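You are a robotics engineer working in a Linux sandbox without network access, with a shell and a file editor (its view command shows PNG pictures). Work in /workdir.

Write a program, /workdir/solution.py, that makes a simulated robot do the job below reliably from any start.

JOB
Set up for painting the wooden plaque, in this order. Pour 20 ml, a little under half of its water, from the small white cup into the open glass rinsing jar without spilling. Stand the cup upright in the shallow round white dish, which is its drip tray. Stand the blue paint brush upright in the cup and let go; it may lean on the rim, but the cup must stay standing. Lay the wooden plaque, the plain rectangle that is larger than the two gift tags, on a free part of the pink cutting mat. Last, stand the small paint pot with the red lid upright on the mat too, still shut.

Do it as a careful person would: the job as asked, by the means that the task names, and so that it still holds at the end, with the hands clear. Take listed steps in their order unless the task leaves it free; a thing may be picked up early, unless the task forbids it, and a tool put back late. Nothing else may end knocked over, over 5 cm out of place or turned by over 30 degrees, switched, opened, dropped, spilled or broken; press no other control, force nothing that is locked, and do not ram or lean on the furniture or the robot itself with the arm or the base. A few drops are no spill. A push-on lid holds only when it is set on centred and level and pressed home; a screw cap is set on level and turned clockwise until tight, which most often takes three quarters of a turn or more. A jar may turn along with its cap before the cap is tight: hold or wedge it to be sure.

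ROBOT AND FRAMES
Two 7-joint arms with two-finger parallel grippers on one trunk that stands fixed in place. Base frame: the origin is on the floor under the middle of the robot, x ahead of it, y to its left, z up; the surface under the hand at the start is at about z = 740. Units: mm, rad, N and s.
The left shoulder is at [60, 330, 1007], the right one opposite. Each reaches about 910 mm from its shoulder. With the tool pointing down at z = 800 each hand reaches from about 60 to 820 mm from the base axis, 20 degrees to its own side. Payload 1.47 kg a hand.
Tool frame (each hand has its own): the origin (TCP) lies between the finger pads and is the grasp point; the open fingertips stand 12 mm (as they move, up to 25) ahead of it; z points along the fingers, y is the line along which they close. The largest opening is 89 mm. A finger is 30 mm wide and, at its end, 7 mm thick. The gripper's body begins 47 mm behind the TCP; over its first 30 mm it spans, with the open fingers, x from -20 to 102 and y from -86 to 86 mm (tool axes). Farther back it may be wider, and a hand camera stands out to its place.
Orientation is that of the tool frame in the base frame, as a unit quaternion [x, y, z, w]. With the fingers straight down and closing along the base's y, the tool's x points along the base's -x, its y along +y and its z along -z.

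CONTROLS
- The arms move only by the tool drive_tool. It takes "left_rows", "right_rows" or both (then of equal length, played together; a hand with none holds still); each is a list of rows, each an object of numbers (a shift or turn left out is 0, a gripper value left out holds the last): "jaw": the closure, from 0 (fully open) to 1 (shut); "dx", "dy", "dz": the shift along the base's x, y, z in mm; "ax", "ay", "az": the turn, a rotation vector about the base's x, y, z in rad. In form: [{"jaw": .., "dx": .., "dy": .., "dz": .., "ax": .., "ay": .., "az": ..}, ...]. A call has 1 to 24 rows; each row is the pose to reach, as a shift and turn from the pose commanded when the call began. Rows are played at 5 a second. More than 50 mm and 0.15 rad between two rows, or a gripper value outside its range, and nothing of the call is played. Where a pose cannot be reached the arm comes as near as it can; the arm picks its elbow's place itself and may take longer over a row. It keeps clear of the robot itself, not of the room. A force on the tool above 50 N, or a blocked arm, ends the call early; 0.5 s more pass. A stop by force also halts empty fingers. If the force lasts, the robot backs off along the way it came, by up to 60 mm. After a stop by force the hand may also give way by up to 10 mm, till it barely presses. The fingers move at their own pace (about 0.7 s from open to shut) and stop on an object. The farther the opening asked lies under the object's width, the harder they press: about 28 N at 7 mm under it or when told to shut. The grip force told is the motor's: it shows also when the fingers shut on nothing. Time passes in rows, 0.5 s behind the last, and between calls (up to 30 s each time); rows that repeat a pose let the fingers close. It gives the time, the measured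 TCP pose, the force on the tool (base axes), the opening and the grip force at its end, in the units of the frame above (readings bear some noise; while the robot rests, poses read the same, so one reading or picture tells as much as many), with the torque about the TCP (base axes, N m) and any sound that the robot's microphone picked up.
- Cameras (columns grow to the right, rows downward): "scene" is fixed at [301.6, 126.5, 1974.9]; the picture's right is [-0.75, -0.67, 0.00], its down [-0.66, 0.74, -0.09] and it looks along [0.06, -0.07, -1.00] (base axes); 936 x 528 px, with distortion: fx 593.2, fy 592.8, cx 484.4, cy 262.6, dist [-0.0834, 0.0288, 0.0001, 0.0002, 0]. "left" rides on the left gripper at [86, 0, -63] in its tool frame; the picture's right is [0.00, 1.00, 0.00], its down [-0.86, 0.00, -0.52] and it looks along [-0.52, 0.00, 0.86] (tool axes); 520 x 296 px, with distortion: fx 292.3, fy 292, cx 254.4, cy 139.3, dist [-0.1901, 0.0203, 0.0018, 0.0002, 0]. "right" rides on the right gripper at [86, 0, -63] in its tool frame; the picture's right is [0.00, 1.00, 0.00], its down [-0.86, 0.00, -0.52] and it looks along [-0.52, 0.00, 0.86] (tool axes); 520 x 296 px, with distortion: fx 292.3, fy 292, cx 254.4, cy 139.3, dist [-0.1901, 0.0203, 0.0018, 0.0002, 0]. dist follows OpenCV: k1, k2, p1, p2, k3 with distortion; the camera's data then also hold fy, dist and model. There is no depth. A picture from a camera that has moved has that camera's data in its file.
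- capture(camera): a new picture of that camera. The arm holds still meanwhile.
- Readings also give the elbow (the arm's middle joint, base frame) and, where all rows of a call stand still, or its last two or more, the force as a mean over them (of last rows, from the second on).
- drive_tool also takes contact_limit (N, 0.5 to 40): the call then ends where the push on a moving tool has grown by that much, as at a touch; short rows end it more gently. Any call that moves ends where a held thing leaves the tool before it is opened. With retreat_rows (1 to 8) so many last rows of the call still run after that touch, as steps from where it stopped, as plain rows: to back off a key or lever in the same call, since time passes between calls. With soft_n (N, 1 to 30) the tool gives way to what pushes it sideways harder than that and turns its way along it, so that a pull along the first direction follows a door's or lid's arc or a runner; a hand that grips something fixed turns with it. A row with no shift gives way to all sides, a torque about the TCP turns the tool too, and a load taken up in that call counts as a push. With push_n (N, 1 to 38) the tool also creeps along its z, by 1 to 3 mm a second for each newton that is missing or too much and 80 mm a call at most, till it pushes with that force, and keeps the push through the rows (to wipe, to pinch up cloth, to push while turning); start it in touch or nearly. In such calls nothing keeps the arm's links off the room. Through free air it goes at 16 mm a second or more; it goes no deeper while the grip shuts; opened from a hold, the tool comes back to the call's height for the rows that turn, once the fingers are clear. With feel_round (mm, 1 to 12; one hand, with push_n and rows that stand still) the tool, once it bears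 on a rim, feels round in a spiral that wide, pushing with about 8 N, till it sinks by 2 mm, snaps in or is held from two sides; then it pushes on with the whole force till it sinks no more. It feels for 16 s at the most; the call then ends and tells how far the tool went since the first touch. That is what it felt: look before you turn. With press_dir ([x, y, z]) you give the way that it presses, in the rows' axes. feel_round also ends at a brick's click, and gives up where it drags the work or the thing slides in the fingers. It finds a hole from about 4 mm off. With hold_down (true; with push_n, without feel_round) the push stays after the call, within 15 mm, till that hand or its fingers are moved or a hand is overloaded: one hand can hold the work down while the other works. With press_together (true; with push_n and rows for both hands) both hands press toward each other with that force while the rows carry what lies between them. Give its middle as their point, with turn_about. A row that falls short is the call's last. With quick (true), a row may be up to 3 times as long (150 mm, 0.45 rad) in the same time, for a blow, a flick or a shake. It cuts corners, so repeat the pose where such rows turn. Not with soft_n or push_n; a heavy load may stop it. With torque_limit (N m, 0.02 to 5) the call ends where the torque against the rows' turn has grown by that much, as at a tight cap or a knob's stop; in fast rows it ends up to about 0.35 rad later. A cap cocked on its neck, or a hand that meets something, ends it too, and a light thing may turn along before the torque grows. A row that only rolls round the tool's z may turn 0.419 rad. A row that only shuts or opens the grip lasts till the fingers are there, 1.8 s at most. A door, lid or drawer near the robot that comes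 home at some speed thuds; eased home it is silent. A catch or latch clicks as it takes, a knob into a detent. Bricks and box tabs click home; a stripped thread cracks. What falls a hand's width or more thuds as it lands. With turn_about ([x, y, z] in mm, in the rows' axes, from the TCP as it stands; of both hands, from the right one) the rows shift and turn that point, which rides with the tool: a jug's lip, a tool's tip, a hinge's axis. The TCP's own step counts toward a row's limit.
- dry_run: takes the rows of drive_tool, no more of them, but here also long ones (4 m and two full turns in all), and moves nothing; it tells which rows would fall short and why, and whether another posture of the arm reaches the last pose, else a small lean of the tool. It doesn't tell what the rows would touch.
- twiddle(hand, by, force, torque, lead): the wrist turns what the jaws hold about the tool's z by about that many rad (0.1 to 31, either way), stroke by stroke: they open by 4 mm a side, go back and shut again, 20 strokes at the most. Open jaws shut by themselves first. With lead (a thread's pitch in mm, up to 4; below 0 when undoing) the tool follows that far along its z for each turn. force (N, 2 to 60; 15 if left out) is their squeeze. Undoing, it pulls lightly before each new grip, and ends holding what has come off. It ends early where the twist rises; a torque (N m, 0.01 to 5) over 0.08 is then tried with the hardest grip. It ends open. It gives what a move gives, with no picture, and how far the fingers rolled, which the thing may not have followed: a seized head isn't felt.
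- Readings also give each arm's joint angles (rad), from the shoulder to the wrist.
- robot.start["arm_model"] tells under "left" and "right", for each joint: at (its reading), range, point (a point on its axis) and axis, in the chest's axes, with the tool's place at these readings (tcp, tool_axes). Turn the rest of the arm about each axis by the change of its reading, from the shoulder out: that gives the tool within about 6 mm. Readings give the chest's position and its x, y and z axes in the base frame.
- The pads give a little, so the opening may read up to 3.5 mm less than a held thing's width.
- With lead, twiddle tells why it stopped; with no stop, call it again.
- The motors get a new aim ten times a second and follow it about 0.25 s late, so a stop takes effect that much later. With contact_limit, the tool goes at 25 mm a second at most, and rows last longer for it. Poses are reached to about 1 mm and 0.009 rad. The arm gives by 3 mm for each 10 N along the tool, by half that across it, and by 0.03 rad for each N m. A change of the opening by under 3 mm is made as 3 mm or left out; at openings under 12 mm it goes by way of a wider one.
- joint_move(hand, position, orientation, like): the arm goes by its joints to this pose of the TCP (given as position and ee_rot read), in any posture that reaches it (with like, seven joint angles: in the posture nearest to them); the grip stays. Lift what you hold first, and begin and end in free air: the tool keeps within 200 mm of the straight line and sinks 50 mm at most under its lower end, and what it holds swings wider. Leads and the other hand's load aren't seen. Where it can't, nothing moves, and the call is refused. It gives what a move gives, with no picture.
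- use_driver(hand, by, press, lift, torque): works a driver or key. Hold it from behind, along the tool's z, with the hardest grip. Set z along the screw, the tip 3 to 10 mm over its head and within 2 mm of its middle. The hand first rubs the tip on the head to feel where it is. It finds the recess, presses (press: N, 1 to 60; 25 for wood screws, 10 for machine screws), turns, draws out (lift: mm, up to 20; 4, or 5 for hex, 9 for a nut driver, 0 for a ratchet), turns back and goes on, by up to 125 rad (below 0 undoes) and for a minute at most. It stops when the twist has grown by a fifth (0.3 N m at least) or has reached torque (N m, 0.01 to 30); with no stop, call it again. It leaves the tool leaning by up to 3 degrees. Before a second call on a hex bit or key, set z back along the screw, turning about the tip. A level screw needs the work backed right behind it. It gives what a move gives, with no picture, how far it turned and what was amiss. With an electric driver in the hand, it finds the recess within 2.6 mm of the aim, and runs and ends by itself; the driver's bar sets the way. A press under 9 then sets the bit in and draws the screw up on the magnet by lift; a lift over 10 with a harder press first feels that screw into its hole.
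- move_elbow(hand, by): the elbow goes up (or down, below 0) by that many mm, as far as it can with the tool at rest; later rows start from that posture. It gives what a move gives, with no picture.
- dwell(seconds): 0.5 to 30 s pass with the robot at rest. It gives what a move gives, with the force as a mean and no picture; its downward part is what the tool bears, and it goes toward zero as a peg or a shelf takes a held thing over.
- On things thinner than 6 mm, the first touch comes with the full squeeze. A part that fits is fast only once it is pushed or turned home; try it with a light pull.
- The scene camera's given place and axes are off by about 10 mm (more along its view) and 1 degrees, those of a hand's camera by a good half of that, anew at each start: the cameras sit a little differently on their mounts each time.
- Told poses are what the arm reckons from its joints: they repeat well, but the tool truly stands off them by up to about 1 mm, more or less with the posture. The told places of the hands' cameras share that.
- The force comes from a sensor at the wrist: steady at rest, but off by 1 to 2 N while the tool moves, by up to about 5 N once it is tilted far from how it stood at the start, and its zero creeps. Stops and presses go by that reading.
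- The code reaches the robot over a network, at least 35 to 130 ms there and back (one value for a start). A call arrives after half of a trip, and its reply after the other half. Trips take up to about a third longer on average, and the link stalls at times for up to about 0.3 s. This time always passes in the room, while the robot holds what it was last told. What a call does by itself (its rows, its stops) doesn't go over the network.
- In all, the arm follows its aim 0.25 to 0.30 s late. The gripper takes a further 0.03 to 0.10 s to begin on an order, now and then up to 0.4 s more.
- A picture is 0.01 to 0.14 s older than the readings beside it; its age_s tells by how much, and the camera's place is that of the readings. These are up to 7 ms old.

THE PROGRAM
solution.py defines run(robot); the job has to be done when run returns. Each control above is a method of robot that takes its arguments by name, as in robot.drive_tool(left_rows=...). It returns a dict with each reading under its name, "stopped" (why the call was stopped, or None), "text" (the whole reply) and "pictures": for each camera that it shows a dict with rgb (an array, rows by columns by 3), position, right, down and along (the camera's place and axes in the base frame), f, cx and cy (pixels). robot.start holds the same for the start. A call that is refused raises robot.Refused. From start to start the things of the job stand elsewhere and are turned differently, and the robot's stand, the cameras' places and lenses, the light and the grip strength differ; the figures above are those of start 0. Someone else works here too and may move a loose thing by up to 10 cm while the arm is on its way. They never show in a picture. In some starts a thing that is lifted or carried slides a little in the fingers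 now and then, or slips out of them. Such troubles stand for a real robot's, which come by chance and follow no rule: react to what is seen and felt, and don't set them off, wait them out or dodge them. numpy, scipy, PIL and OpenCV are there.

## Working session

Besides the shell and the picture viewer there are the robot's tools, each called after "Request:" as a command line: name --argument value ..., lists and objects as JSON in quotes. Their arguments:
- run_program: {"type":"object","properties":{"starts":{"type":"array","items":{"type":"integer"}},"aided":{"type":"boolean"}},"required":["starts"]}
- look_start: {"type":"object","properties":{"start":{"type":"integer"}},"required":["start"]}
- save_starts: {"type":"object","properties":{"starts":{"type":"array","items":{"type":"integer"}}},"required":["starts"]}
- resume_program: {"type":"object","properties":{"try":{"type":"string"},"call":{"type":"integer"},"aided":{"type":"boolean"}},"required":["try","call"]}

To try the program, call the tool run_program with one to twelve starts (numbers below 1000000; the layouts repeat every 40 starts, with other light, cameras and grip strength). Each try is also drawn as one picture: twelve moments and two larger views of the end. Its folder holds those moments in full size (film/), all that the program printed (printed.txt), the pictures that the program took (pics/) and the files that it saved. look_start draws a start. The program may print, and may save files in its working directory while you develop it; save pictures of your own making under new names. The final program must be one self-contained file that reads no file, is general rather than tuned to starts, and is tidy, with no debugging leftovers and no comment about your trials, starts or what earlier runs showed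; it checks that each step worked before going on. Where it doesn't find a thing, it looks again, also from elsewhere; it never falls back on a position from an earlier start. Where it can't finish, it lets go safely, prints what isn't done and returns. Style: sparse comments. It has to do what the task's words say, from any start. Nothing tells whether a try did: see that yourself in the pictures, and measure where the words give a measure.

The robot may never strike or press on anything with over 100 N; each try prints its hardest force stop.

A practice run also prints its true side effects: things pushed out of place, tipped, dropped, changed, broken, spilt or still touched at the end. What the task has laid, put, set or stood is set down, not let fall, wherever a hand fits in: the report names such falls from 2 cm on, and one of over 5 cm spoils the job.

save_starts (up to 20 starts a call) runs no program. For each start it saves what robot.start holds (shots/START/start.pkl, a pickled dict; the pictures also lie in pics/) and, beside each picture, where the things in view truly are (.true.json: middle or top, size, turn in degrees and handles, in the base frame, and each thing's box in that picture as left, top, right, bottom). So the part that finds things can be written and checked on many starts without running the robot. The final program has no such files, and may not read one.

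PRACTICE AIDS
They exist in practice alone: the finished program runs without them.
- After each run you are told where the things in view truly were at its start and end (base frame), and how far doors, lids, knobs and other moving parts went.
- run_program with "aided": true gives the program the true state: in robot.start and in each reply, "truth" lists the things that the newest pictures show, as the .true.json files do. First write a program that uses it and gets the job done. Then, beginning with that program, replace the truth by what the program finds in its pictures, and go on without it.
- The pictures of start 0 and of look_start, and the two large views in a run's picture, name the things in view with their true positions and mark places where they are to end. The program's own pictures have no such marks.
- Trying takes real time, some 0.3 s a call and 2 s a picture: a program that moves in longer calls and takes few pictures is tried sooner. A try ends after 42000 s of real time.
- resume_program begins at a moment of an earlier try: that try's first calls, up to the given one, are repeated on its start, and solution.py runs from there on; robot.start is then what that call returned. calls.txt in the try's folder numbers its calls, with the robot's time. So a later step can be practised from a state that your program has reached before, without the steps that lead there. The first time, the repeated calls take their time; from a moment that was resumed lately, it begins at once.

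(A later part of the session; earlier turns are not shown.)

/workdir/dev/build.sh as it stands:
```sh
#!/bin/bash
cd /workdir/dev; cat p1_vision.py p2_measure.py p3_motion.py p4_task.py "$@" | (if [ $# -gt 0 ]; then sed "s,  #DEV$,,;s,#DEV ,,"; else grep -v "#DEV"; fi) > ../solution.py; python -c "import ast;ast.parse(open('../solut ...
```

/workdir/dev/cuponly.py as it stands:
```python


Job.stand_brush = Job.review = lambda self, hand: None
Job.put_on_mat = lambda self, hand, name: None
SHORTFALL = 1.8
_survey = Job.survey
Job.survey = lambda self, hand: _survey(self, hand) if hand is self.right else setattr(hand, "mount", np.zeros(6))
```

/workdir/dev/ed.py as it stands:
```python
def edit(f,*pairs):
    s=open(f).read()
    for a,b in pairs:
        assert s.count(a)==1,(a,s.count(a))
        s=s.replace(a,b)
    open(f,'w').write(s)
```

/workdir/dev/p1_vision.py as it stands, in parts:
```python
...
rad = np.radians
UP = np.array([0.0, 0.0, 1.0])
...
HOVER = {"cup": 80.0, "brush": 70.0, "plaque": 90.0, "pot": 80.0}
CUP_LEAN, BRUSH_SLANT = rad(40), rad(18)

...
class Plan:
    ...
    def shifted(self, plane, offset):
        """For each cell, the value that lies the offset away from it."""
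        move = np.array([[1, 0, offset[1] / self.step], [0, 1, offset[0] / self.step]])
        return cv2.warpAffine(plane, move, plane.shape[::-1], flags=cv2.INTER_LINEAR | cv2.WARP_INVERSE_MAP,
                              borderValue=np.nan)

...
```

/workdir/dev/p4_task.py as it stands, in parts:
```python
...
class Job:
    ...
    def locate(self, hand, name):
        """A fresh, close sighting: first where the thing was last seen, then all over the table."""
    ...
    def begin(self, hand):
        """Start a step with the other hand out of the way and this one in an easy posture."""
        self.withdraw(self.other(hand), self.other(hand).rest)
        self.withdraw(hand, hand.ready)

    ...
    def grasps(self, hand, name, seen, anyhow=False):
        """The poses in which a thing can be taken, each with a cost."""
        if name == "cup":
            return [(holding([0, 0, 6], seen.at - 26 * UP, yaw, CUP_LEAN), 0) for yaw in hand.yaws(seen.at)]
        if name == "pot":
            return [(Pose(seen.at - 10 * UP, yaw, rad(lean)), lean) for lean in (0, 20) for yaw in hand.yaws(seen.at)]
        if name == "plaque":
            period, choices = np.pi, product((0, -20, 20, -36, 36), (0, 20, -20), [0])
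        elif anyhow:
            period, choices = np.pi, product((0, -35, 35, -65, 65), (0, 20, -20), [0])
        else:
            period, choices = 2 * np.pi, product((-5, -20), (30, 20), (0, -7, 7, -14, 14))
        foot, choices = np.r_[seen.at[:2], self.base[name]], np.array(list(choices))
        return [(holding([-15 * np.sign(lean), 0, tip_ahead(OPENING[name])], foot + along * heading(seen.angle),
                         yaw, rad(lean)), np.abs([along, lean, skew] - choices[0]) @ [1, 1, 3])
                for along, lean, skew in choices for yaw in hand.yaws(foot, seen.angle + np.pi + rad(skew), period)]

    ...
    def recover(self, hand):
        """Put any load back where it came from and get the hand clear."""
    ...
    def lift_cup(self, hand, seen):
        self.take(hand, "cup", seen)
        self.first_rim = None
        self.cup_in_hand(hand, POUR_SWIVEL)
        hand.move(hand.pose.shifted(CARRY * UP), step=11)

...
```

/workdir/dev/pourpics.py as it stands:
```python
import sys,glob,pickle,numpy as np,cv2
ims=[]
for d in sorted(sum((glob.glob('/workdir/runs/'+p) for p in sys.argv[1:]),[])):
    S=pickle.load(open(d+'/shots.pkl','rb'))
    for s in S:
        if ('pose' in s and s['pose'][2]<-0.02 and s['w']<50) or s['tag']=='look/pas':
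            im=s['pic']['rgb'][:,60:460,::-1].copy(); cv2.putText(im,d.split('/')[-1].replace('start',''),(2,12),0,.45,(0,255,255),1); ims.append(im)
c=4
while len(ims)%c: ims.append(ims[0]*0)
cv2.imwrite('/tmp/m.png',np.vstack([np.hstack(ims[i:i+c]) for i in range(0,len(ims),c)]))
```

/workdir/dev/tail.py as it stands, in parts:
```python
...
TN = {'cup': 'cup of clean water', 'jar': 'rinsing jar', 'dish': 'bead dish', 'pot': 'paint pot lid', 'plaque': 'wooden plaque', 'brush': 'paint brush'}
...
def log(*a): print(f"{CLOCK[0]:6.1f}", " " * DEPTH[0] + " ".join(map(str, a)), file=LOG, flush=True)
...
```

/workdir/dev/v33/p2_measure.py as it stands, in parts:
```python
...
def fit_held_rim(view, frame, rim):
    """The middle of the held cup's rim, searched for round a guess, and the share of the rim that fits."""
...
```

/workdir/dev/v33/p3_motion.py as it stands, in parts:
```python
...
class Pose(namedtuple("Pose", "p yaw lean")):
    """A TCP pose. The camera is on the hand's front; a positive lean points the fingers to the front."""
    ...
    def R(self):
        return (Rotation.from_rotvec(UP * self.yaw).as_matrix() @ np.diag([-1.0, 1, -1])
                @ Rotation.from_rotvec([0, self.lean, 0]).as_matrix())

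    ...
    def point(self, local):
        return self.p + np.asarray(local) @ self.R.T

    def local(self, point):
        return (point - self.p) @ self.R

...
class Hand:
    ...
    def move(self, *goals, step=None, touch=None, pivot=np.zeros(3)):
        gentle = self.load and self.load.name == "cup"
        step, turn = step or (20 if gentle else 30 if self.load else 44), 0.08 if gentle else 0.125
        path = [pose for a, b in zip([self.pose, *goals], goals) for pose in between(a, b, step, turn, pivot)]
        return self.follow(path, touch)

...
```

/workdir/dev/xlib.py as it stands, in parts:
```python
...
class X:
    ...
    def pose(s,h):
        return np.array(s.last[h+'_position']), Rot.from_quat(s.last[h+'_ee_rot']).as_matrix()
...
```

```bash
cd /workdir/dev; python pourpics.py '035*'; cut -c1-190 ../runs/035_start61/log.txt | grep -v "note(\|dry no" | awk '/> take/{f=1} f' | sed -n 1,95p | grep -v "approach" | cut -c1-175
```

```text
  52.1  > take( R cup S([315.5 -32.3 800. ] a0 s1.00))
  58.0    drive R 24  [313.6 -33.  858.6] w 88.7 l38.84 j [-0.4 -0.4  1.7  2.5  2.5 -0.2 -1.6] 6s
  58.8    drive R 1  [310.9 -33.3 858.9] w 88.7 l40.12 j [-0.5 -0.5  1.8  2.5  2.6 -0.3 -1.5] 
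  58.8   pic 9 right
  60.3   drive R 1  [310.8 -33.2 858.9] w 74.8 l39.98 j [-0.5 -0.5  1.8  2.5  2.6 -0.3 -1.5] 
  61.3   drive R 1  [312.1 -36.  858.8] w 74.8 l39.98 j [-0.5 -0.5  1.8  2.5  2.6 -0.3 -1.5] 
  63.4   drive R 3 4 [312.7 -35.8 823. ] w 74.8 l39.97 j [-0.6 -0.6  1.9  2.5  2.6 -0.2 -1.4] 
  63.4    pic 10 right
  63.4   confirm( R cup [315.8 -34.8 800. ]) = [315.8 -35.1 800. ]
  66.0   drive R 3 4 [311.2 -36.2 778.1] w 74.8 l39.98 j [-0.7 -0.7  2.   2.5  2.7 -0.  -1.4] 
  66.0    pic 11 right
  66.0   confirm( R cup [315.8 -34.8 800. ]) = [315.8 -35.2 800. ]
  67.5   drive R 1  [311.1 -36.3 778.3] w 39.1 l39.98 j [-0.7 -0.7  2.   2.5  2.7 -0.  -1.4] 10s
  67.5  < take = [315.8 -35.  800. ]
  67.5   pic 12 right
  67.5   fit_held_rim = [[316.2 -36.6 800.3] 0.64]
  67.5  cup_in_hand( R 0.06) = [[ 17.    1.9 -14.3] 0.70]
  69.1  drive R 4  [310.7 -36.2 821.1] w 39.1 l39.98 j [-0.6 -0.6  1.9  2.5  2.6 -0.2 -1.4] 
  69.1  > tip_cup( R 16.12)
  69.1   tilt_to_pour = 1.17
  69.1    pic 13 right cup of clean water@[315. -35. 813.] tilt0 yaw-136.0 rel[-1.8 -0.   9.1]
  69.1    fit_held_rim = [[315.8 -36.6 843.1] 0.67]
  69.1   cup_in_hand( R 0.06) = [[ 17.1   1.9 -14.3] 0.70]
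  74.9    drive R 24  [ 398.5 -122.6  834.8] w 38.8 l39.79 j [ 0.1 -0.   0.2  2.6  1.2  0.7 -2.3] 52s
  75.8    drive R 1  [ 401.1 -122.5  820.4] w 38.8 l40.20 j [ 0.1  0.   0.2  2.6  1.2  0.7 -2.3] 12s
  75.8    pic 14 right cup of clean water@[ 401. -120.  810.] tilt6 yaw-64.0 rel[-4.8 -0.1  9.6]
  75.8   confirm( R jar [401.9 -41.7 825. ]) = [402.3 -42.6 825. ]
  77.2   drive R 3  [ 400.5 -123.2  876.7] w 38.8 l40.02 j [ 0.1 -0.1  0.2  2.6  1.1  0.8 -2.1] 6s
  77.2    pic 15 right cup of clean water@[ 401. -121.  866.] tilt5 yaw-63.0 rel[-5.2  0.5  9.6]
  77.2   confirm( R jar [402.3 -42.6 825. ]) = [402.2 -42.2 825. ]
  77.2    pic 16 right
  77.2    fit_held_rim = [[ 402.9 -123.2  895.7] 0.61]
  77.2   !! cup_in_hand( R 0.06) Snag('the cup shifted in the fingers')
  77.2  !! tip_cup( R 16.12) Snag('the cup shifted in the fingers')
  77.2 !! pour_and_stand( R) Snag('the cup shifted in the fingers')
  77.2 > recover( R)
  78.7  dwell R 0  [ 400.7 -123.   876.5] w 38.8 l40.02 j [ 0.1 -0.1  0.2  2.6  1.1  0.8 -2.1] 
  83.6   drive R 20  [311.  -37.1 823.5] w 38.8 l39.74 j [-0.6 -0.6  1.9  2.5  2.7 -0.2 -1.6] 49s
  86.4  drive R 11 3 [311.9 -36.3 781.9] w 38.8 l40.24 j [-0.7 -0.7  2.   2.5  2.7 -0.1 -1.4] F [-1.7, 0.7, -1.2] stopped in row 11 (right hand): the force on the tool changed
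  87.5  drive R 1  [311.6 -35.1 781.9] w 60.5 l40.23 j [-0.7 -0.7  2.   2.5  2.7 -0.1 -1.4] 6s
  88.9  drive R 4  [311.1 -35.8 842.2] w 60.5 l40.24 j [-0.6 -0.5  1.8  2.5  2.5 -0.2 -1.4] 
  90.6  drive R 1  [311.2 -35.7 842.2] w 88.7 l40.23 j [-0.6 -0.5  1.8  2.5  2.5 -0.2 -1.4] 
  92.3   drive R 4  [ 311.   -35.9 1014.9] w 88.7 l40.25 j [ 0.3 -0.3  0.9  2.2  2.7 -0.7 -1.9] 
  96.5  joint R 0  [ 289.8 -580.  1057.2] w 88.7 l-0.19 j [-0.8 -0.5 -0.   2.2 -0.   1.4 -2. ] 
  96.5 > recover( L)
  97.7  dwell R 0  [ 290.3 -579.8 1057.1] w 88.7 l-0.19 j [-0.8 -0.5 -0.   2.2 -0.   1.4 -2. ] 
  97.7 > pour_and_stand( R)
  99.8  joint R 0  [ 400.7 -269.6 1046.8] w 88.7 l0.11 j [ 0.2 -0.5 -0.   2.2 -0.   1.4 -1.7] 
  99.8  > locate( R cup)
 102.4    drive R 9  [322.1 -47.2 937.3] w 88.7 l19.92 j [ 0.5 -0.3  0.2  2.5  0.5  1.  -1.7] 
 102.4   pic 17 right cup of clean water@[316. -35. 770.] tilt0 yaw-139.0
 102.4  < locate = S([317.1 -34.3 800. ] a0 s0.99)
 102.4  > read_level( R S([317.1 -34.3 800. ] a0 s0.99))
 107.8    drive R 15  [302.6 -42.5 853. ] w 88.7 l-0.22 j [ 0.1 -0.2  0.7  2.5  0.2  0.7  0.2] 
 107.8   pic 18 right
 107.8   water_depth = 16.05
 109.5    drive R 3  [295.  -48.8 848. ] w 88.7 l10.08 j [ 0.2 -0.3  0.8  2.7  0.3  0.5  0.2] 
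 109.5   pic 19 right
 109.5   water_depth = 15.71
 109.5  < read_level = [15.88 S([317.  -35.8 800. ] a0 s1.00)]
 109.5  > take( R cup S([317.  -35.8 800. ] a0 s1.00))
 111.8    drive R 6  [313.4 -37.3 859.3] w 88.7 l39.90 j [-0.1 -0.6  1.3  2.9  0.3 -0.   0.7] 
 111.8   pic 20 right
 113.1   drive R 1  [313.3 -37.1 859.1] w 74.8 l39.88 j [-0.1 -0.6  1.3  2.9  0.3 -0.   0.7] 
 114.0   drive R 1  [312.1 -37.3 859.1] w 74.8 l39.87 j [-0.1 -0.6  1.4  2.9  0.3 -0.   0.7] 
 116.4   drive R 3 4 [312.9 -36.6 823.9] w 74.8 l39.88 j [-0.4 -0.6  1.6  2.9  0.3 -0.2  0.8] 
 116.4    pic 21 right
 116.4   confirm( R cup [316.4 -35.9 800. ]) = [316.8 -36.2 800. ]
 117.4   drive R 4 4 [312.8 -36.5 824. ] w 74.8 l39.88 j [-0.4 -0.6  1.6  2.9  0.3 -0.2  0.8] F [-1.8, 0.6, -0.5] stopped in row 1 (right hand): the arm was blocked (arm near 
 117.4  !! take( R cup S([317.  -35.8 800. ] a0 s1.00)) Snag('the hand met something on its way to the cup')
 117.4 !! pour_and_stand( R) Snag('the hand met something on its way to the cup')
 117.4 > recover( L)
 118.5  dwell R 0  [312.8 -36.6 824. ] w 74.8 l39.88 j [-0.4 -0.6  1.6  2.9  0.3 -0.2  0.8] 
 118.5 > recover( R)
 119.7  dwell R 0  [312.8 -36.6 824. ] w 74.8 l39.88 j [-0.4 -0.6  1.6  2.9  0.3 -0.2  0.8] 
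 120.8  drive R 1  [312.8 -36.6 824. ] w 86.7 l39.88 j [-0.4 -0.6  1.6  2.9  0.3 -0.2  0.8] 
 121.8  drive R 2  [312.9 -36.8 845.4] w 86.7 l39.88 j [-0.2 -0.6  1.5  2.9  0.3 -0.1  0.8] 
 123.4   drive R 4  [ 312.6  -37.5 1014.1] w 86.7 l39.93 j [ 0.2 -0.9  0.8  2.7  0.3  0.6  0.5] 
 127.1  joint R 0  [ 289.7 -579.8 1056.9] w 86.7 l0.25 j [-0.8 -0.5 -0.   2.2 -0.   1.4 -2. ] 
 127.1 > pour_and_stand( R)
 129.1  joint R 0  [ 399.9 -268.9 1047.3] w 86.7 l-0.02 j [ 0.2 -0.5 -0.   2.2 -0.   1.3 -1.6] 
 129.1  > locate( R cup)
 131.7    drive R 9  [315.9 -51.  936.3] w 86.7 l20.12 j [ 0.4 -0.4  0.3  2.6  0.6  0.8 -1.2] 
 131.7   pic 22 right
 131.7  < locate = S([316.9 -34.7 800. ] a0 s1.00)
```

View /tmp/m.png

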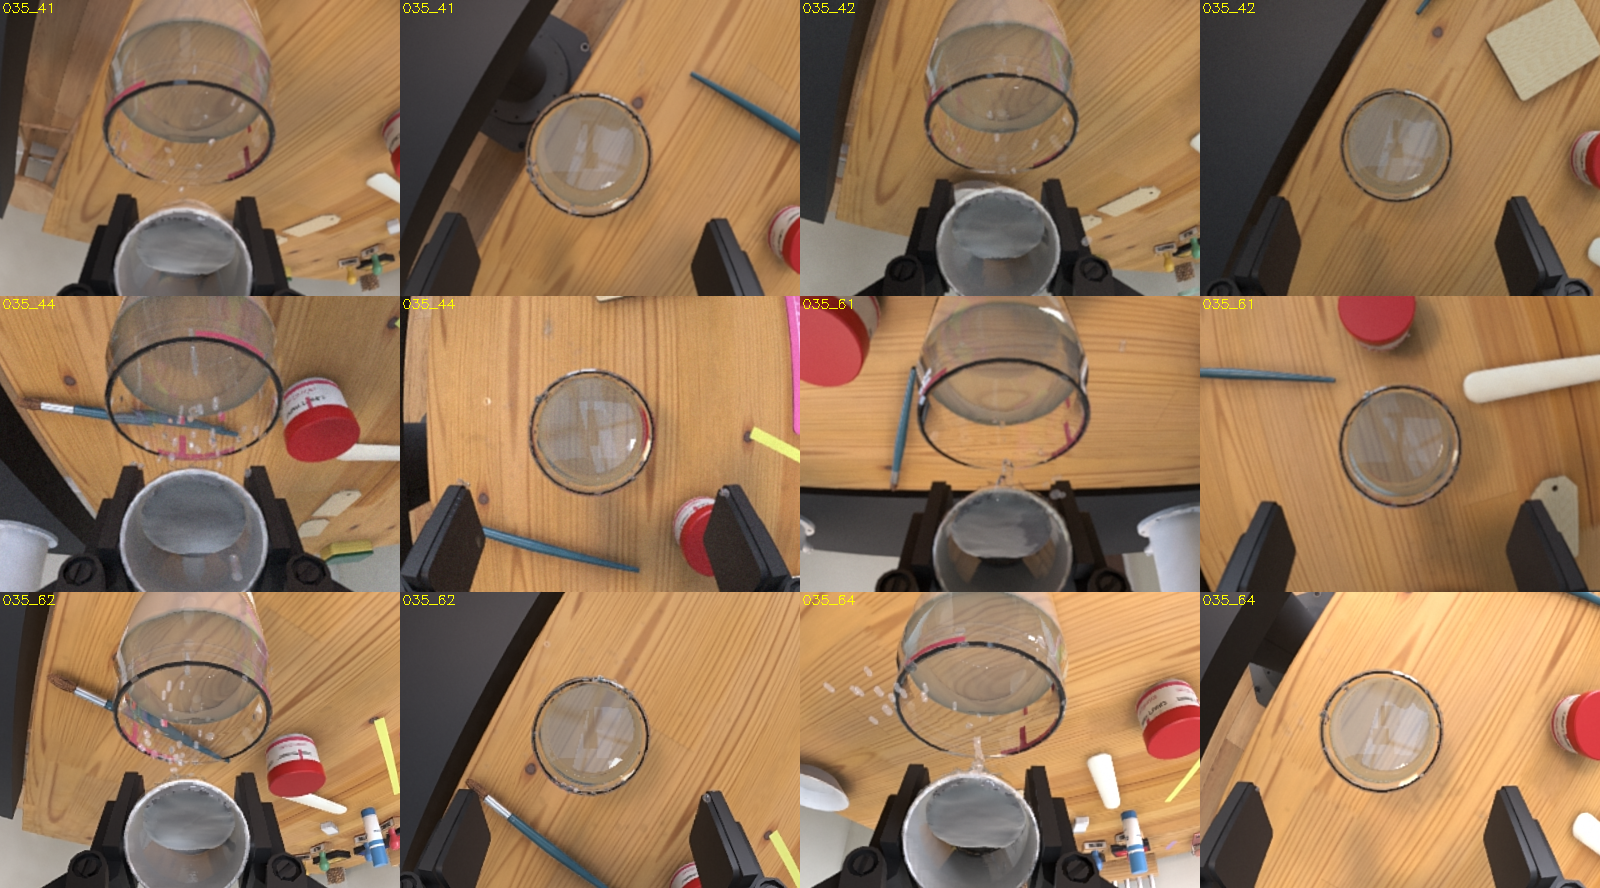

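```bash
cd /workdir/dev && mkdir -p v35 && cp p*.py v35/ && cp v33/p*.py . && python - <<'E'
from ed import edit
edit('p4_task.py',('seen.at - 26 * UP, yaw, CUP_LEAN','seen.at - CUP_GRIP * UP, yaw, CUP_LEAN'))
edit('p1_vision.py',('CUP_LEAN, BRUSH_SLANT = rad(40), rad(18)','CUP_GRIP, CUP_LEAN, BRUSH_SLANT = 26.0, rad(40), rad(18)'))
E
cat > griptest.py <<'E'


def griptest(self, hand):
    global CUP_GRIP
    frame = Pose(np.zeros(3), 0.0, CUP_LEAN).R.T
    for rep, CUP_GRIP in enumerate((13.0, 26.0, 13.0, 26.0)):
        self.begin(hand)
        cup = self.locate(hand, "cup")
        self.lift_cup(hand, cup)
        home = hand.pose
        guess = self.first_rim
        for k in range(9):
            tilt = rad(32) * (k >= 3)
            hand.move(home.shifted([0, 0, 60 + 45 * (k % 2)])._replace(lean=CUP_LEAN - tilt, yaw=home.yaw + 0.15 * (k % 2)))
            view = hand.view(masked=False)
            rim, share = fit_held_rim(view, hand.R @ frame, hand.pose.point(guess))
            guess = hand.pose.local(rim)
            t = next(t for t in SHOTS[-1]["truth"] if t["name"] == TN["cup"])
            mid = hand.pose.local(np.array(t["centre"], float)) @ frame
            log("GRIP", CUP_GRIP, k, "rim", ((guess - self.first_rim) @ frame)[::2], "mid", mid[::2], "fwd %.1f" % (t["tilt"] - np.degrees(CUP_LEAN - hand.pose.lean)), "%.2f" % share)
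            if np.abs(guess - self.first_rim).max() > 8: break
        hand.move(home.shifted([0, 0, 30]))
        self.recover(hand)
Job.pour_and_stand = griptest
_att = Job.attempt
Job.attempt = lambda self, *a: _att(self, *a, tries=2)
E
./build.sh cuponly.py tail.py griptest.py
```

```text
(no output)
```

Request:
run_program --starts '[61,55,44,12]' --aided true

```text
start 61: the program ran to its end; ended at 415 s after 332 calls; force stops 0; side effects: none; picture: runs/036_start61/film.png
truly, at the start (base frame, mm): cup of clean water middle [315.0, -34.0, 770.0], turned -135.0 degrees; rinsing jar middle [401.0, -42.0, 782.0], turned 4.0 degrees; bead dish middle [394.0, -232.0, 752.0], turned 8.0 degrees; paint brush middle [278.0, 46.0, 745.0], turned 160.0 degrees; water cup top [315.0, -34.0, 744.0], turned -135.0 degrees; wooden plaque middle [262.0, 322.0, 743.0], turned 109.0 degrees; pink cutting mat top [650.0, 350.0, 742.0], turned -90.0 degrees; paint pot middle [410.0, 50.0, 760.0], turned -90.0 degrees; paint pot lid middle [410.0, 50.0, 776.0], turned -90.0 degrees; paper strip middle [550.0, 86.0, 740.0], its own corners [[452.0, 122.0, 740.0], [645.0, 40.0, 740.0], [649.0, 49.0, 740.0], [456.0, 131.0, 740.0]], 100% lying open; wooden gift tag middle [515.0, -150.0, 741.0], turned -96.0 degrees; paper folding stick middle [535.0, -25.0, 743.0], turned -4.0 degrees; glue stick cap middle [655.0, -15.0, 816.0], turned -90.0 degrees; wooden gift tag middle [510.0, -245.0, 741.0], turned -85.0 degrees; perforated card middle [643.0, 346.0, 744.0], its own corners [[572.0, 449.0, 742.0], [564.0, 250.0, 742.0], [714.0, 244.0, 742.0], [722.0, 443.0, 742.0]], 100% lying open; cutting mat middle [650.0, 350.0, 741.0], turned -90.0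 degrees
truly, at the end (base frame, mm): cup of clean water middle [323.0, -43.0, 770.0], turned -128.0 degrees; rinsing jar middle [401.0, -42.0, 782.0], turned 4.0 degrees; bead dish middle [394.0, -232.0, 752.0], turned 8.0 degrees; paint brush middle [278.0, 46.0, 745.0], turned 160.0 degrees; water cup top [323.0, -43.0, 744.0], turned -128.0 degrees; wooden plaque middle [262.0, 322.0, 743.0], turned 109.0 degrees; pink cutting mat top [650.0, 350.0, 742.0], turned -90.0 degrees; paint pot middle [410.0, 50.0, 760.0], turned -90.0 degrees
Setback: the right arm fell short
Done; about 0.0 ml poured.

start 55: the program ran to its end; ended at 240 s after 206 calls; force stops 0; side effects: none; picture: runs/036_start55/film.png
truly, at the start (base frame, mm): cup of clean water middle [198.0, -16.0, 770.0], turned 96.0 degrees; rinsing jar middle [226.0, -213.0, 782.0], turned -140.0 degrees; bead dish middle [386.0, -203.0, 752.0], turned 33.0 degrees; paint brush middle [267.0, 90.0, 745.0], turned -151.0 degrees; water cup top [198.0, -16.0, 744.0], turned 96.0 degrees; wooden plaque middle [386.0, 378.0, 743.0], turned -176.0 degrees; pink cutting mat top [650.0, 350.0, 742.0], turned -90.0 degrees; paint pot middle [410.0, 50.0, 760.0], turned -90.0 degrees; glue stick cap middle [655.0, -15.0, 816.0], turned -90.0 degrees; paint pot lid middle [410.0, 50.0, 776.0], turned -90.0 degrees; paper folding stick middle [535.0, -25.0, 743.0], turned -4.0 degrees; wooden gift tag middle [515.0, -150.0, 741.0], turned -96.0 degrees; glue stick middle [655.0, -15.0, 778.0], turned -90.0 degrees; eraser middle [650.0, -90.0, 745.0], turned -22.0 degrees; wooden gift tag middle [510.0, -245.0, 741.0], turned -85.0 degrees; paper strip middle [550.0, 86.0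, 740.0], its own corners [[452.0, 122.0, 740.0], [645.0, 40.0, 740.0], [649.0, 49.0, 740.0], [456.0, 131.0, 740.0]], 100% lying open
truly, at the end (base frame, mm): cup of clean water middle [202.0, -9.0, 770.0], turned 96.0 degrees; rinsing jar middle [226.0, -213.0, 782.0], turned -140.0 degrees; bead dish middle [386.0, -203.0, 752.0], turned 33.0 degrees; paint brush middle [267.0, 90.0, 745.0], turned -151.0 degrees; water cup top [202.0, -9.0, 744.0], turned 96.0 degrees; wooden plaque middle [386.0, 378.0, 743.0], turned -176.0 degrees; pink cutting mat top [650.0, 350.0, 742.0], turned -90.0 degrees; paint pot middle [410.0, 50.0, 760.0], turned -90.0 degrees
Done; about 0.0 ml poured.

start 44: the program ran to its end; ended at 218 s after 206 calls; force stops 0; side effects: none; picture: runs/036_start44/film.png
truly, at the start (base frame, mm): cup of clean water middle [275.0, -166.0, 770.0], turned -89.0 degrees; rinsing jar middle [371.0, 79.0, 782.0], turned 19.0 degrees; bead dish middle [398.0, -403.0, 752.0], turned 97.0 degrees; paint brush middle [320.0, -15.0, 745.0], turned 166.0 degrees; water cup top [275.0, -166.0, 744.0], turned -89.0 degrees; wooden plaque middle [416.0, 222.0, 743.0], turned 13.0 degrees; pink cutting mat top [700.0, 300.0, 742.0], turned -90.0 degrees; paint pot middle [460.0, 0.0, 760.0], turned -90.0 degrees; paint pot lid middle [460.0, 0.0, 776.0], turned -90.0 degrees; paper strip middle [600.0, 36.0, 740.0], its own corners [[502.0, 72.0, 740.0], [695.0, -10.0, 740.0], [699.0, -1.0, 740.0], [506.0, 81.0, 740.0]], 100% lying open; wooden gift tag middle [565.0, -200.0, 741.0], turned -96.0 degrees
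truly, at the end (base frame, mm): cup of clean water middle [273.0, -165.0, 770.0], turned -80.0 degrees; rinsing jar middle [371.0, 79.0, 782.0], turned 19.0 degrees; bead dish middle [398.0, -403.0, 752.0], turned 97.0 degrees; paint brush middle [320.0, -15.0, 745.0], turned 166.0 degrees; water cup top [273.0, -165.0, 744.0], turned -80.0 degrees; wooden plaque middle [416.0, 222.0, 743.0], turned 13.0 degrees; pink cutting mat top [700.0, 300.0, 742.0], turned -90.0 degrees; paint pot middle [460.0, 0.0, 760.0], turned -90.0 degrees
Done; about 0.0 ml poured.

start 12: the program ran to its end; ended at 215 s after 188 calls; force stops 0; side effects: none; picture: runs/036_start12/film.png
truly, at the start (base frame, mm): cup of clean water middle [375.0, -156.0, 770.0], turned 35.0 degrees; rinsing jar middle [376.0, 101.0, 782.0], turned 26.0 degrees; bead dish middle [397.0, -401.0, 752.0], turned 89.0 degrees; paint brush middle [232.0, -41.0, 745.0], turned 83.0 degrees; water cup top [375.0, -156.0, 744.0], turned 35.0 degrees; wooden plaque middle [385.0, 380.0, 743.0], turned 100.0 degrees; pink cutting mat top [650.0, 300.0, 742.0], turned -90.0 degrees; paint pot middle [410.0, 0.0, 760.0], turned -90.0 degrees; paint pot lid middle [410.0, 0.0, 776.0], turned -90.0 degrees; paper strip middle [550.0, 36.0, 740.0], its own corners [[452.0, 72.0, 740.0], [645.0, -10.0, 740.0], [649.0, -1.0, 740.0], [456.0, 81.0, 740.0]], 100% lying open; wooden gift tag middle [515.0, -200.0, 741.0], turned -96.0 degrees
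truly, at the end (base frame, mm): cup of clean water middle [375.0, -155.0, 770.0], turned 29.0 degrees; rinsing jar middle [376.0, 101.0, 782.0], turned 26.0 degrees; bead dish middle [397.0, -401.0, 752.0], turned 89.0 degrees; paint brush middle [232.0, -41.0, 745.0], turned 83.0 degrees; water cup top [375.0, -155.0, 744.0], turned 29.0 degrees; wooden plaque middle [385.0, 380.0, 743.0], turned 100.0 degrees; pink cutting mat top [650.0, 300.0, 742.0], turned -90.0 degrees; paint pot middle [410.0, 0.0, 760.0], turned -90.0 degrees; perforated card middle [545.0, 735.0, 742.0], its own corners [[467.0, 832.0, 740.0], [474.0, 632.0, 740.0], [624.0, 638.0, 740.0], [617.0, 837.0, 740.0]], 100% lying open
Done; about 0.0 ml poured.
```

```bash
cd /workdir/dev; cat > gripsum.py <<'E'
import sys,glob,re
for d in sorted(glob.glob('/workdir/runs/'+sys.argv[1])):
    print(d.split('/')[-1]); line=''
    for l in open(d+'/log.txt'):
        if 'GRIP' in l:
            v=[float(x) for x in re.findall(r'-?\d+\.?\d*',l)]
            t,g,k,b,u,mb,mu,f,sh=v
            if k==0:
                if line: print(line)
                line=f' g{g:.0f} sh{sh}:'
            line+=(' |' if k==3 else '')+f' ({b:.1f},{u:.1f};{f:.0f})'
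    print(line)
E
python gripsum.py '036*'
```

```text
036_start12
 g13 sh0.61: (0.0,0.1;0) (0.0,0.1;-0) (0.0,0.1;-0) | (-0.1,-27.7;-0)
 g26 sh0.66: (0.0,-0.0;-0) (0.1,-0.0;0) (0.0,-0.0;0) | (-0.2,0.2;-0) (-0.0,0.0;0) (-0.1,0.2;0) (-0.0,0.0;-0) (-0.2,0.2;0) (-0.0,0.0;-0)
 g13 sh0.64: (0.0,0.1;1) (0.0,-0.1;-0) (-0.0,0.0;1) | (-0.0,-0.2;0) (-1.1,-21.9;-0)
 g26 sh0.65: (0.0,0.1;-0) (0.0,0.1;-0) (0.0,0.1;0) | (0.0,0.1;0) (-0.2,0.3;-0) (-0.0,0.1;0) (-0.5,-0.1;1) (-0.6,-0.2;0) (-0.7,-0.0;0)
036_start44
 g13 sh0.82: (0.0,0.0;0) (0.0,0.0;1) (0.0,0.0;0) | (-0.0,-0.2;-0) (-0.1,0.0;0) (-0.1,-0.1;-0) (-0.0,-0.1;0) (-0.1,-0.0;-0) (-0.3,0.5;-0)
 g26 sh0.73: (0.1,-0.1;-0) (0.1,-0.1;0) (0.1,-0.1;-0) | (0.2,-0.1;0) (-0.1,0.1;-0) (0.1,0.0;-0) (-0.0,0.1;0) (0.2,-0.1;-0) (-2.4,-1.8;2)
 g13 sh0.82: (0.1,0.0;0) (-0.0,0.1;-0) (0.0,0.0;0) | (0.0,0.0;-0) (-0.0,-0.0;0) (0.0,-0.1;-0) (-0.1,0.1;0) (0.1,-0.2;-0) (-0.1,0.1;0)
 g26 sh0.74: (0.0,-0.0;1) (0.0,-0.1;-0) (0.0,-0.0;1) | (-0.0,0.0;-1) (-0.0,0.0;-0) (-0.0,0.0;-0) (0.0,-0.0;-1) (-0.1,0.1;-0) (0.1,-0.1;-1)
036_start55
 g13 sh0.56: (0.0,-0.2;-0) (0.0,0.2;-0) (0.0,-0.2;0) | (0.0,0.3;-0) (-0.1,0.3;0) (0.1,0.2;0) (0.0,0.2;-0) (0.0,0.2;0) (-0.0,0.3;-0)
 g26 sh0.55: (0.0,-0.0;-0) (0.0,-0.0;-0) (-0.0,-0.1;1) | (-0.1,-0.1;0) (0.1,-0.0;0) (0.0,-0.0;1) (-0.1,-0.2;0) (-0.0,-0.0;0) (-0.1,-0.0;-0)
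 g13 sh0.52: (0.0,-0.2;0) (1.2,-0.1;2) (1.1,-0.0;2) | (1.2,-0.3;-2) (1.2,-0.0;-2) (1.2,-0.2;-2) (1.1,0.0;-2) (1.2,-0.1;-2) (1.2,-0.0;-2)
 g26 sh0.54: (0.0,-0.1;-0) (0.1,-0.0;-0) (-0.0,-0.1;0) | (-0.0,0.1;-0) (-0.1,-0.2;0) (-0.1,0.0;-0) (-0.0,0.1;0) (0.1,0.2;-0) (0.0,0.1;0)
036_start61
 g13 sh0.43: (0.8,-6.0;0) (0.9,-9.5;1) (0.7,-5.7;0) | (1.6,-1.2;-2) (1.8,-9.7;-2) (2.0,-8.9;-2) (1.7,-5.9;-2) (1.8,-3.5;-2) (1.5,-0.3;-2)
 g26 sh0.68: (0.0,-0.1;-0) (-0.0,-0.1;0) (-0.0,-0.1;0) | (-0.2,0.0;0) (-0.2,0.4;-0) (-0.2,-0.0;0) (-0.2,0.4;-0) (-0.2,0.1;0) (-0.2,0.4;-0)
 g13 sh0.59: (-0.0,-0.3;0) (-0.0,-0.1;1) (-0.0,-0.5;0) | (-0.1,0.5;0) (-0.1,-4.8;0) (-0.2,0.5;0) (-0.2,-2.6;-0) (-0.3,0.7;-0) (-0.1,-2.9;0)
 g13 sh0.65: (0.0,-0.2;0) (0.0,-0.1;1) (-0.0,-0.1;0) | (-0.2,0.6;-0) (-0.2,0.3;0) (-0.3,0.4;-0) (-0.2,0.2;-1) (-0.2,0.5;-1) (-0.1,0.3;-0)
 g26 sh0.4: (-0.7,-32.3;1)
 g13 sh0.49: (-0.0,-0.0;-0) (-0.0,0.1;0) (-0.0,-0.0;0) | (-0.2,-11.0;0)
 g26 sh0.64: (-0.0,-0.1;-0) (1.9,-2.8;2) (1.9,-2.8;2) | (1.8,-2.8;-2) (-0.2,-4.5;-1) (-1.0,-8.8;-2) (-0.9,-9.2;-2) (-1.0,-8.6;-2) (-1.0,-9.2;-2)
```

```bash
cd /workdir/dev; grep -n "GRIP 26\|fell short\|pic .*cup of" ../runs/036_start61/log.txt | cut -c1-150 | sed -n '/GRIP 26.0 0/{x;p;x;p};h' | head; grep "GRIP 26" ../runs/036_start61/log.txt | tail -9 | cut -c1-120
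```

```text
129: 116.8 pic 25 right cup of clean water@[316. -37. 872.] tilt0 yaw-130.0 rel[-1.2 -0.2  9.8]
131: 116.8 GRIP 26.0 0 rim [ 0.  -0.1] mid [-4.2 -8.1] fwd -0.0 0.68
376: 303.2 pic 69 right cup of clean water@[319. -40. 836.] tilt1 yaw-129.0 rel[-25.1   0.   37.3]
378: 303.2 GRIP 26.0 0 rim [ -0.7 -32.3] mid [ -3.6 -44.7] fwd 1.3 0.40
472: 383.0 pic 84 right cup of clean water@[320. -43. 872.] tilt0 yaw-129.0 rel[-2.8 -0.7  8.6]
474: 383.0 GRIP 26.0 0 rim [-0.  -0.1] mid [-2.5 -8.4] fwd -0.0 0.64
 383.0 GRIP 26.0 0 rim [-0.  -0.1] mid [-2.5 -8.4] fwd -0.0 0.64
 384.4 GRIP 26.0 1 rim [ 1.9 -2.8] mid [ -1.9 -11.2] fwd 2.2 0.62
 385.9 GRIP 26.0 2 rim [ 1.9 -2.8] mid [ -1.3 -11. ] fwd 2.0 0.61
 388.4 GRIP 26.0 3 rim [ 1.8 -2.8] mid [ -1.7 -10.9] fwd -1.9 0.55
 389.8 GRIP 26.0 4 rim [-0.2 -4.5] mid [ -3.4 -13.2] fwd -0.9 0.57
 391.3 GRIP 26.0 5 rim [-1.  -8.8] mid [ -4.1 -16.8] fwd -2.0 0.53
 393.0 GRIP 26.0 6 rim [-0.9 -9.2] mid [ -4.2 -17.4] fwd -2.2 0.54
 394.6 GRIP 26.0 7 rim [-1.  -8.6] mid [ -4.8 -16.9] fwd -1.9 0.57
 396.1 GRIP 26.0 8 rim [-1.  -9.2] mid [ -4.3 -16.9] fwd -2.3 0.53
```

```bash
cd /workdir/dev && cp v33/p*.py . && ./build.sh && cmp ../solution.py v33/solution.py && cmp ../solution.py ../runs/033_start20/solution.py && echo same
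```

```text
same
```

Request:
run_program --starts '[25,26,27,28,29]' --aided false

```text
start 25: the program ran to its end; ended at 249 s after 176 calls; force stops 0; side effects: none; picture: runs/037_start25/film.png
truly, at the start (base frame, mm): cup of clean water middle [403.0, -409.0, 770.0], turned 106.0 degrees; rinsing jar middle [420.0, -51.0, 782.0], turned -46.0 degrees; bead dish middle [507.0, -199.0, 752.0], turned -24.0 degrees; paint brush middle [478.0, 182.0, 745.0], turned 69.0 degrees; water cup top [403.0, -409.0, 744.0], turned 106.0 degrees; wooden plaque middle [412.0, 356.0, 743.0], turned 79.0 degrees; pink cutting mat top [850.0, 300.0, 742.0], turned -90.0 degrees; paint pot middle [610.0, 0.0, 760.0], turned -90.0 degrees; paint pot lid middle [610.0, 0.0, 776.0], turned -90.0 degrees
truly, at the end (base frame, mm): cup of clean water middle [506.0, -199.0, 778.0], turned 90.0 degrees; rinsing jar middle [420.0, -51.0, 782.0], turned -46.0 degrees; bead dish middle [507.0, -199.0, 752.0], turned -24.0 degrees; paint brush middle [505.0, -225.0, 835.0], turned 89.0 degrees; water cup top [506.0, -199.0, 752.0], turned 90.0 degrees; wooden plaque middle [412.0, 356.0, 743.0], turned 79.0 degrees; pink cutting mat top [850.0, 300.0, 742.0], turned -90.0 degrees; paint pot middle [610.0, 0.0, 760.0], turned -90.0 degrees
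Setback: the left hand has no free way
Setback: the right hand has no free way
Setback: the left hand has no free way
Setback: the right hand has no free way
Setback: the left hand has no free way
Setback: the right hand has no free way
Setback: the left hand has no free way
Setback: the right hand has no free way
Not done: laying the plaque on the mat, standing the pot on the mat, checking that it all holds

start 26: the program ran to its end; ended at 338 s after 247 calls; force stops 0; side effects: none; picture: runs/037_start26/film.png
truly, at the start (base frame, mm): cup of clean water middle [280.0, -31.0, 770.0], turned 137.0 degrees; rinsing jar middle [455.0, -88.0, 782.0], turned -83.0 degrees; bead dish middle [376.0, -400.0, 752.0], turned 74.0 degrees; paint brush middle [275.0, 168.0, 745.0], turned 110.0 degrees; water cup top [280.0, -31.0, 744.0], turned 137.0 degrees; wooden plaque middle [385.0, 242.0, 743.0], turned -130.0 degrees; pink cutting mat top [700.0, 300.0, 742.0], turned -90.0 degrees; paint pot middle [460.0, 0.0, 760.0], turned -90.0 degrees; paint pot lid middle [460.0, 0.0, 776.0], turned -90.0 degrees; wooden gift tag middle [565.0, -200.0, 741.0], turned -96.0 degrees; paper folding stick middle [585.0, -75.0, 743.0], turned -4.0 degrees
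truly, at the end (base frame, mm): cup of clean water middle [377.0, -401.0, 778.0], turned 136.0 degrees; rinsing jar middle [455.0, -88.0, 782.0], turned -83.0 degrees; bead dish middle [376.0, -400.0, 752.0], turned 74.0 degrees; paint brush middle [385.0, -425.0, 836.0], turned 107.0 degrees; wooden plaque middle [618.0, 139.0, 745.0], turned 0.0 degrees; pink cutting mat top [700.0, 300.0, 742.0], turned -90.0 degrees; paint pot middle [581.0, 371.0, 762.0], turned -105.0 degrees
truly, parts that move: punch drawer slides from 0 (shut) to 92 (open) mm: 0 at the start, 0 to 0 on the way, 0 at the end; embosser upper die slides from 0 (shut) to 4 (open) mm: -0 at the start, -0 to -0 on the way, -0 at the end; circle punch ram slides from 0 (shut) to 4 (open) mm: -0 at the start, -0 to -0 on the way, -0 at the end
Setback: the brush shifted in the fingers
Done; about 20.3 ml poured.

start 27: the program ran to its end; ended at 279 s after 217 calls; force stops 0; side effects: none; picture: runs/037_start27/film.png
truly, at the start (base frame, mm): cup of clean water middle [264.0, -248.0, 770.0], turned -139.0 degrees; rinsing jar middle [293.0, -46.0, 782.0], turned 49.0 degrees; bead dish middle [431.0, -139.0, 752.0], turned -62.0 degrees; paint brush middle [318.0, 152.0, 745.0], turned -130.0 degrees; water cup top [264.0, -248.0, 744.0], turned -139.0 degrees; wooden plaque middle [349.0, 418.0, 743.0], turned -42.0 degrees; pink cutting mat top [700.0, 350.0, 742.0], turned -90.0 degrees; paint pot middle [460.0, 50.0, 760.0], turned -90.0 degrees; paint pot lid middle [460.0, 50.0, 776.0], turned -90.0 degrees; paper strip middle [600.0, 86.0, 740.0], its own corners [[502.0, 122.0, 740.0], [695.0, 40.0, 740.0], [699.0, 49.0, 740.0], [506.0, 131.0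, 740.0]], 100% lying open; wooden gift tag middle [565.0, -150.0, 741.0], turned -96.0 degrees; wooden gift tag middle [560.0, -245.0, 741.0], turned -85.0 degrees; paper folding stick middle [585.0, -25.0, 743.0], turned -4.0 degrees
truly, at the end (base frame, mm): cup of clean water middle [431.0, -139.0, 778.0], turned -169.0 degrees; rinsing jar middle [293.0, -46.0, 782.0], turned 49.0 degrees; bead dish middle [431.0, -139.0, 752.0], turned -62.0 degrees; paint brush middle [438.0, -163.0, 836.0], turned 108.0 degrees; wooden plaque middle [618.0, 190.0, 745.0], turned 0.0 degrees; pink cutting mat top [700.0, 350.0, 742.0], turned -90.0 degrees; paint pot middle [582.0, 404.0, 762.0], turned -90.0 degrees; paint pot lid middle [582.0, 404.0, 778.0], turned -90.0 degrees
truly, parts that move: punch drawer slides from 0 (shut) to 92 (open) mm: 0 at the start, 0 to 0 on the way, 0 at the end; circle punch ram slides from 0 (shut) to 4 (open) mm: -0 at the start, -0 to -0 on the way, -0 at the end
Done; about 20.4 ml poured.

start 28: the program ran to its end; ended at 273 s after 216 calls; force stops 0; side effects: none; picture: runs/037_start28/film.png
truly, at the start (base frame, mm): cup of clean water middle [319.0, -416.0, 770.0], turned 120.0 degrees; rinsing jar middle [379.0, -94.0, 782.0], turned 179.0 degrees; bead dish middle [355.0, -287.0, 752.0], turned -24.0 degrees; paint brush middle [388.0, 172.0, 745.0], turned 70.0 degrees; water cup top [319.0, -416.0, 744.0], turned 120.0 degrees; wooden plaque middle [330.0, 377.0, 743.0], turned 125.0 degrees; pink cutting mat top [750.0, 300.0, 742.0], turned -90.0 degrees; paint pot middle [510.0, 0.0, 760.0], turned -90.0 degrees; paint pot lid middle [510.0, 0.0, 776.0], turned -90.0 degrees
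truly, at the end (base frame, mm): cup of clean water middle [355.0, -286.0, 778.0], turned 124.0 degrees; rinsing jar middle [379.0, -94.0, 782.0], turned 179.0 degrees; bead dish middle [355.0, -287.0, 752.0], turned -24.0 degrees; paint brush middle [348.0, -311.0, 835.0], turned 76.0 degrees; water cup top [355.0, -286.0, 752.0], turned 124.0 degrees; wooden plaque middle [670.0, 140.0, 745.0], turned 180.0 degrees; pink cutting mat top [750.0, 300.0, 742.0], turned -90.0 degrees; paint pot middle [639.0, 415.0, 762.0], turned -90.0 degrees
truly, parts that move: corner rounder button slides from 0 (shut) to 8 (open) mm: -0 at the start, -0 to -0 on the way, -0 at the end; punch drawer slides from 0 (shut) to 92 (open) mm: 0 at the start, 0 to 0 on the way, 0 at the end
Done; about 19.9 ml poured.

start 29: the program ran to its end; ended at 460 s after 330 calls; force stops 0; side effects: none; picture: runs/037_start29/film.png
truly, at the start (base frame, mm): cup of clean water middle [418.0, -69.0, 770.0], turned 112.0 degrees; rinsing jar middle [418.0, -161.0, 782.0], turned -72.0 degrees; bead dish middle [397.0, -375.0, 752.0], turned -54.0 degrees; paint brush middle [237.0, 115.0, 745.0], turned -78.0 degrees; water cup top [418.0, -69.0, 744.0], turned 112.0 degrees; wooden plaque middle [282.0, 279.0, 743.0], turned 152.0 degrees; pink cutting mat top [650.0, 300.0, 742.0], turned -90.0 degrees; paint pot middle [410.0, 0.0, 760.0], turned -90.0 degrees; paint pot lid middle [410.0, 0.0, 776.0], turned -90.0 degrees; wooden gift tag middle [515.0, -200.0, 741.0], turned -96.0 degrees; glue stick cap middle [655.0, -65.0, 816.0], turned -90.0 degrees; paper folding stick middle [535.0, -75.0, 743.0], turned -4.0 degrees; wooden gift tag middle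 [510.0, -295.0, 741.0], turned -85.0 degrees; glue stick middle [655.0, -65.0, 778.0], turned -90.0 degrees; paper strip middle [550.0, 36.0, 740.0], its own corners [[452.0, 72.0, 740.0], [645.0, -10.0, 740.0], [649.0, -1.0, 740.0], [456.0, 81.0, 740.0]], 100% lying open; eraser middle [650.0, -140.0, 745.0], turned -22.0 degrees
truly, at the end (base frame, mm): cup of clean water middle [397.0, -375.0, 778.0], turned 108.0 degrees; rinsing jar middle [418.0, -161.0, 782.0], turned -72.0 degrees; bead dish middle [397.0, -375.0, 752.0], turned -54.0 degrees; paint brush middle [390.0, -350.0, 835.0], turned -75.0 degrees; water cup top [397.0, -375.0, 752.0], turned 108.0 degrees; wooden plaque middle [565.0, 139.0, 745.0], turned -180.0 degrees; pink cutting mat top [650.0, 300.0, 742.0], turned -90.0 degrees; paint pot middle [665.0, 142.0, 762.0], turned -60.0 degrees; perforated card middle [545.0, 735.0, 742.0], its own corners [[467.0, 832.0, 740.0], [474.0, 632.0, 740.0], [624.0, 638.0, 740.0], [617.0, 837.0, 740.0]], 100% lying open
truly, parts that move: corner rounder button slides from 0 (shut) to 8 (open) mm: -0 at the start, -0 to -0 on the way, -0 at the end; gold ink pad lid turns from 0 (shut) to 120 (open) degrees: -0 at the start, -0 to -0 on the way, -0 at the end
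Setback: the right hand does not find the brush
Done; about 21.9 ml poured.
```

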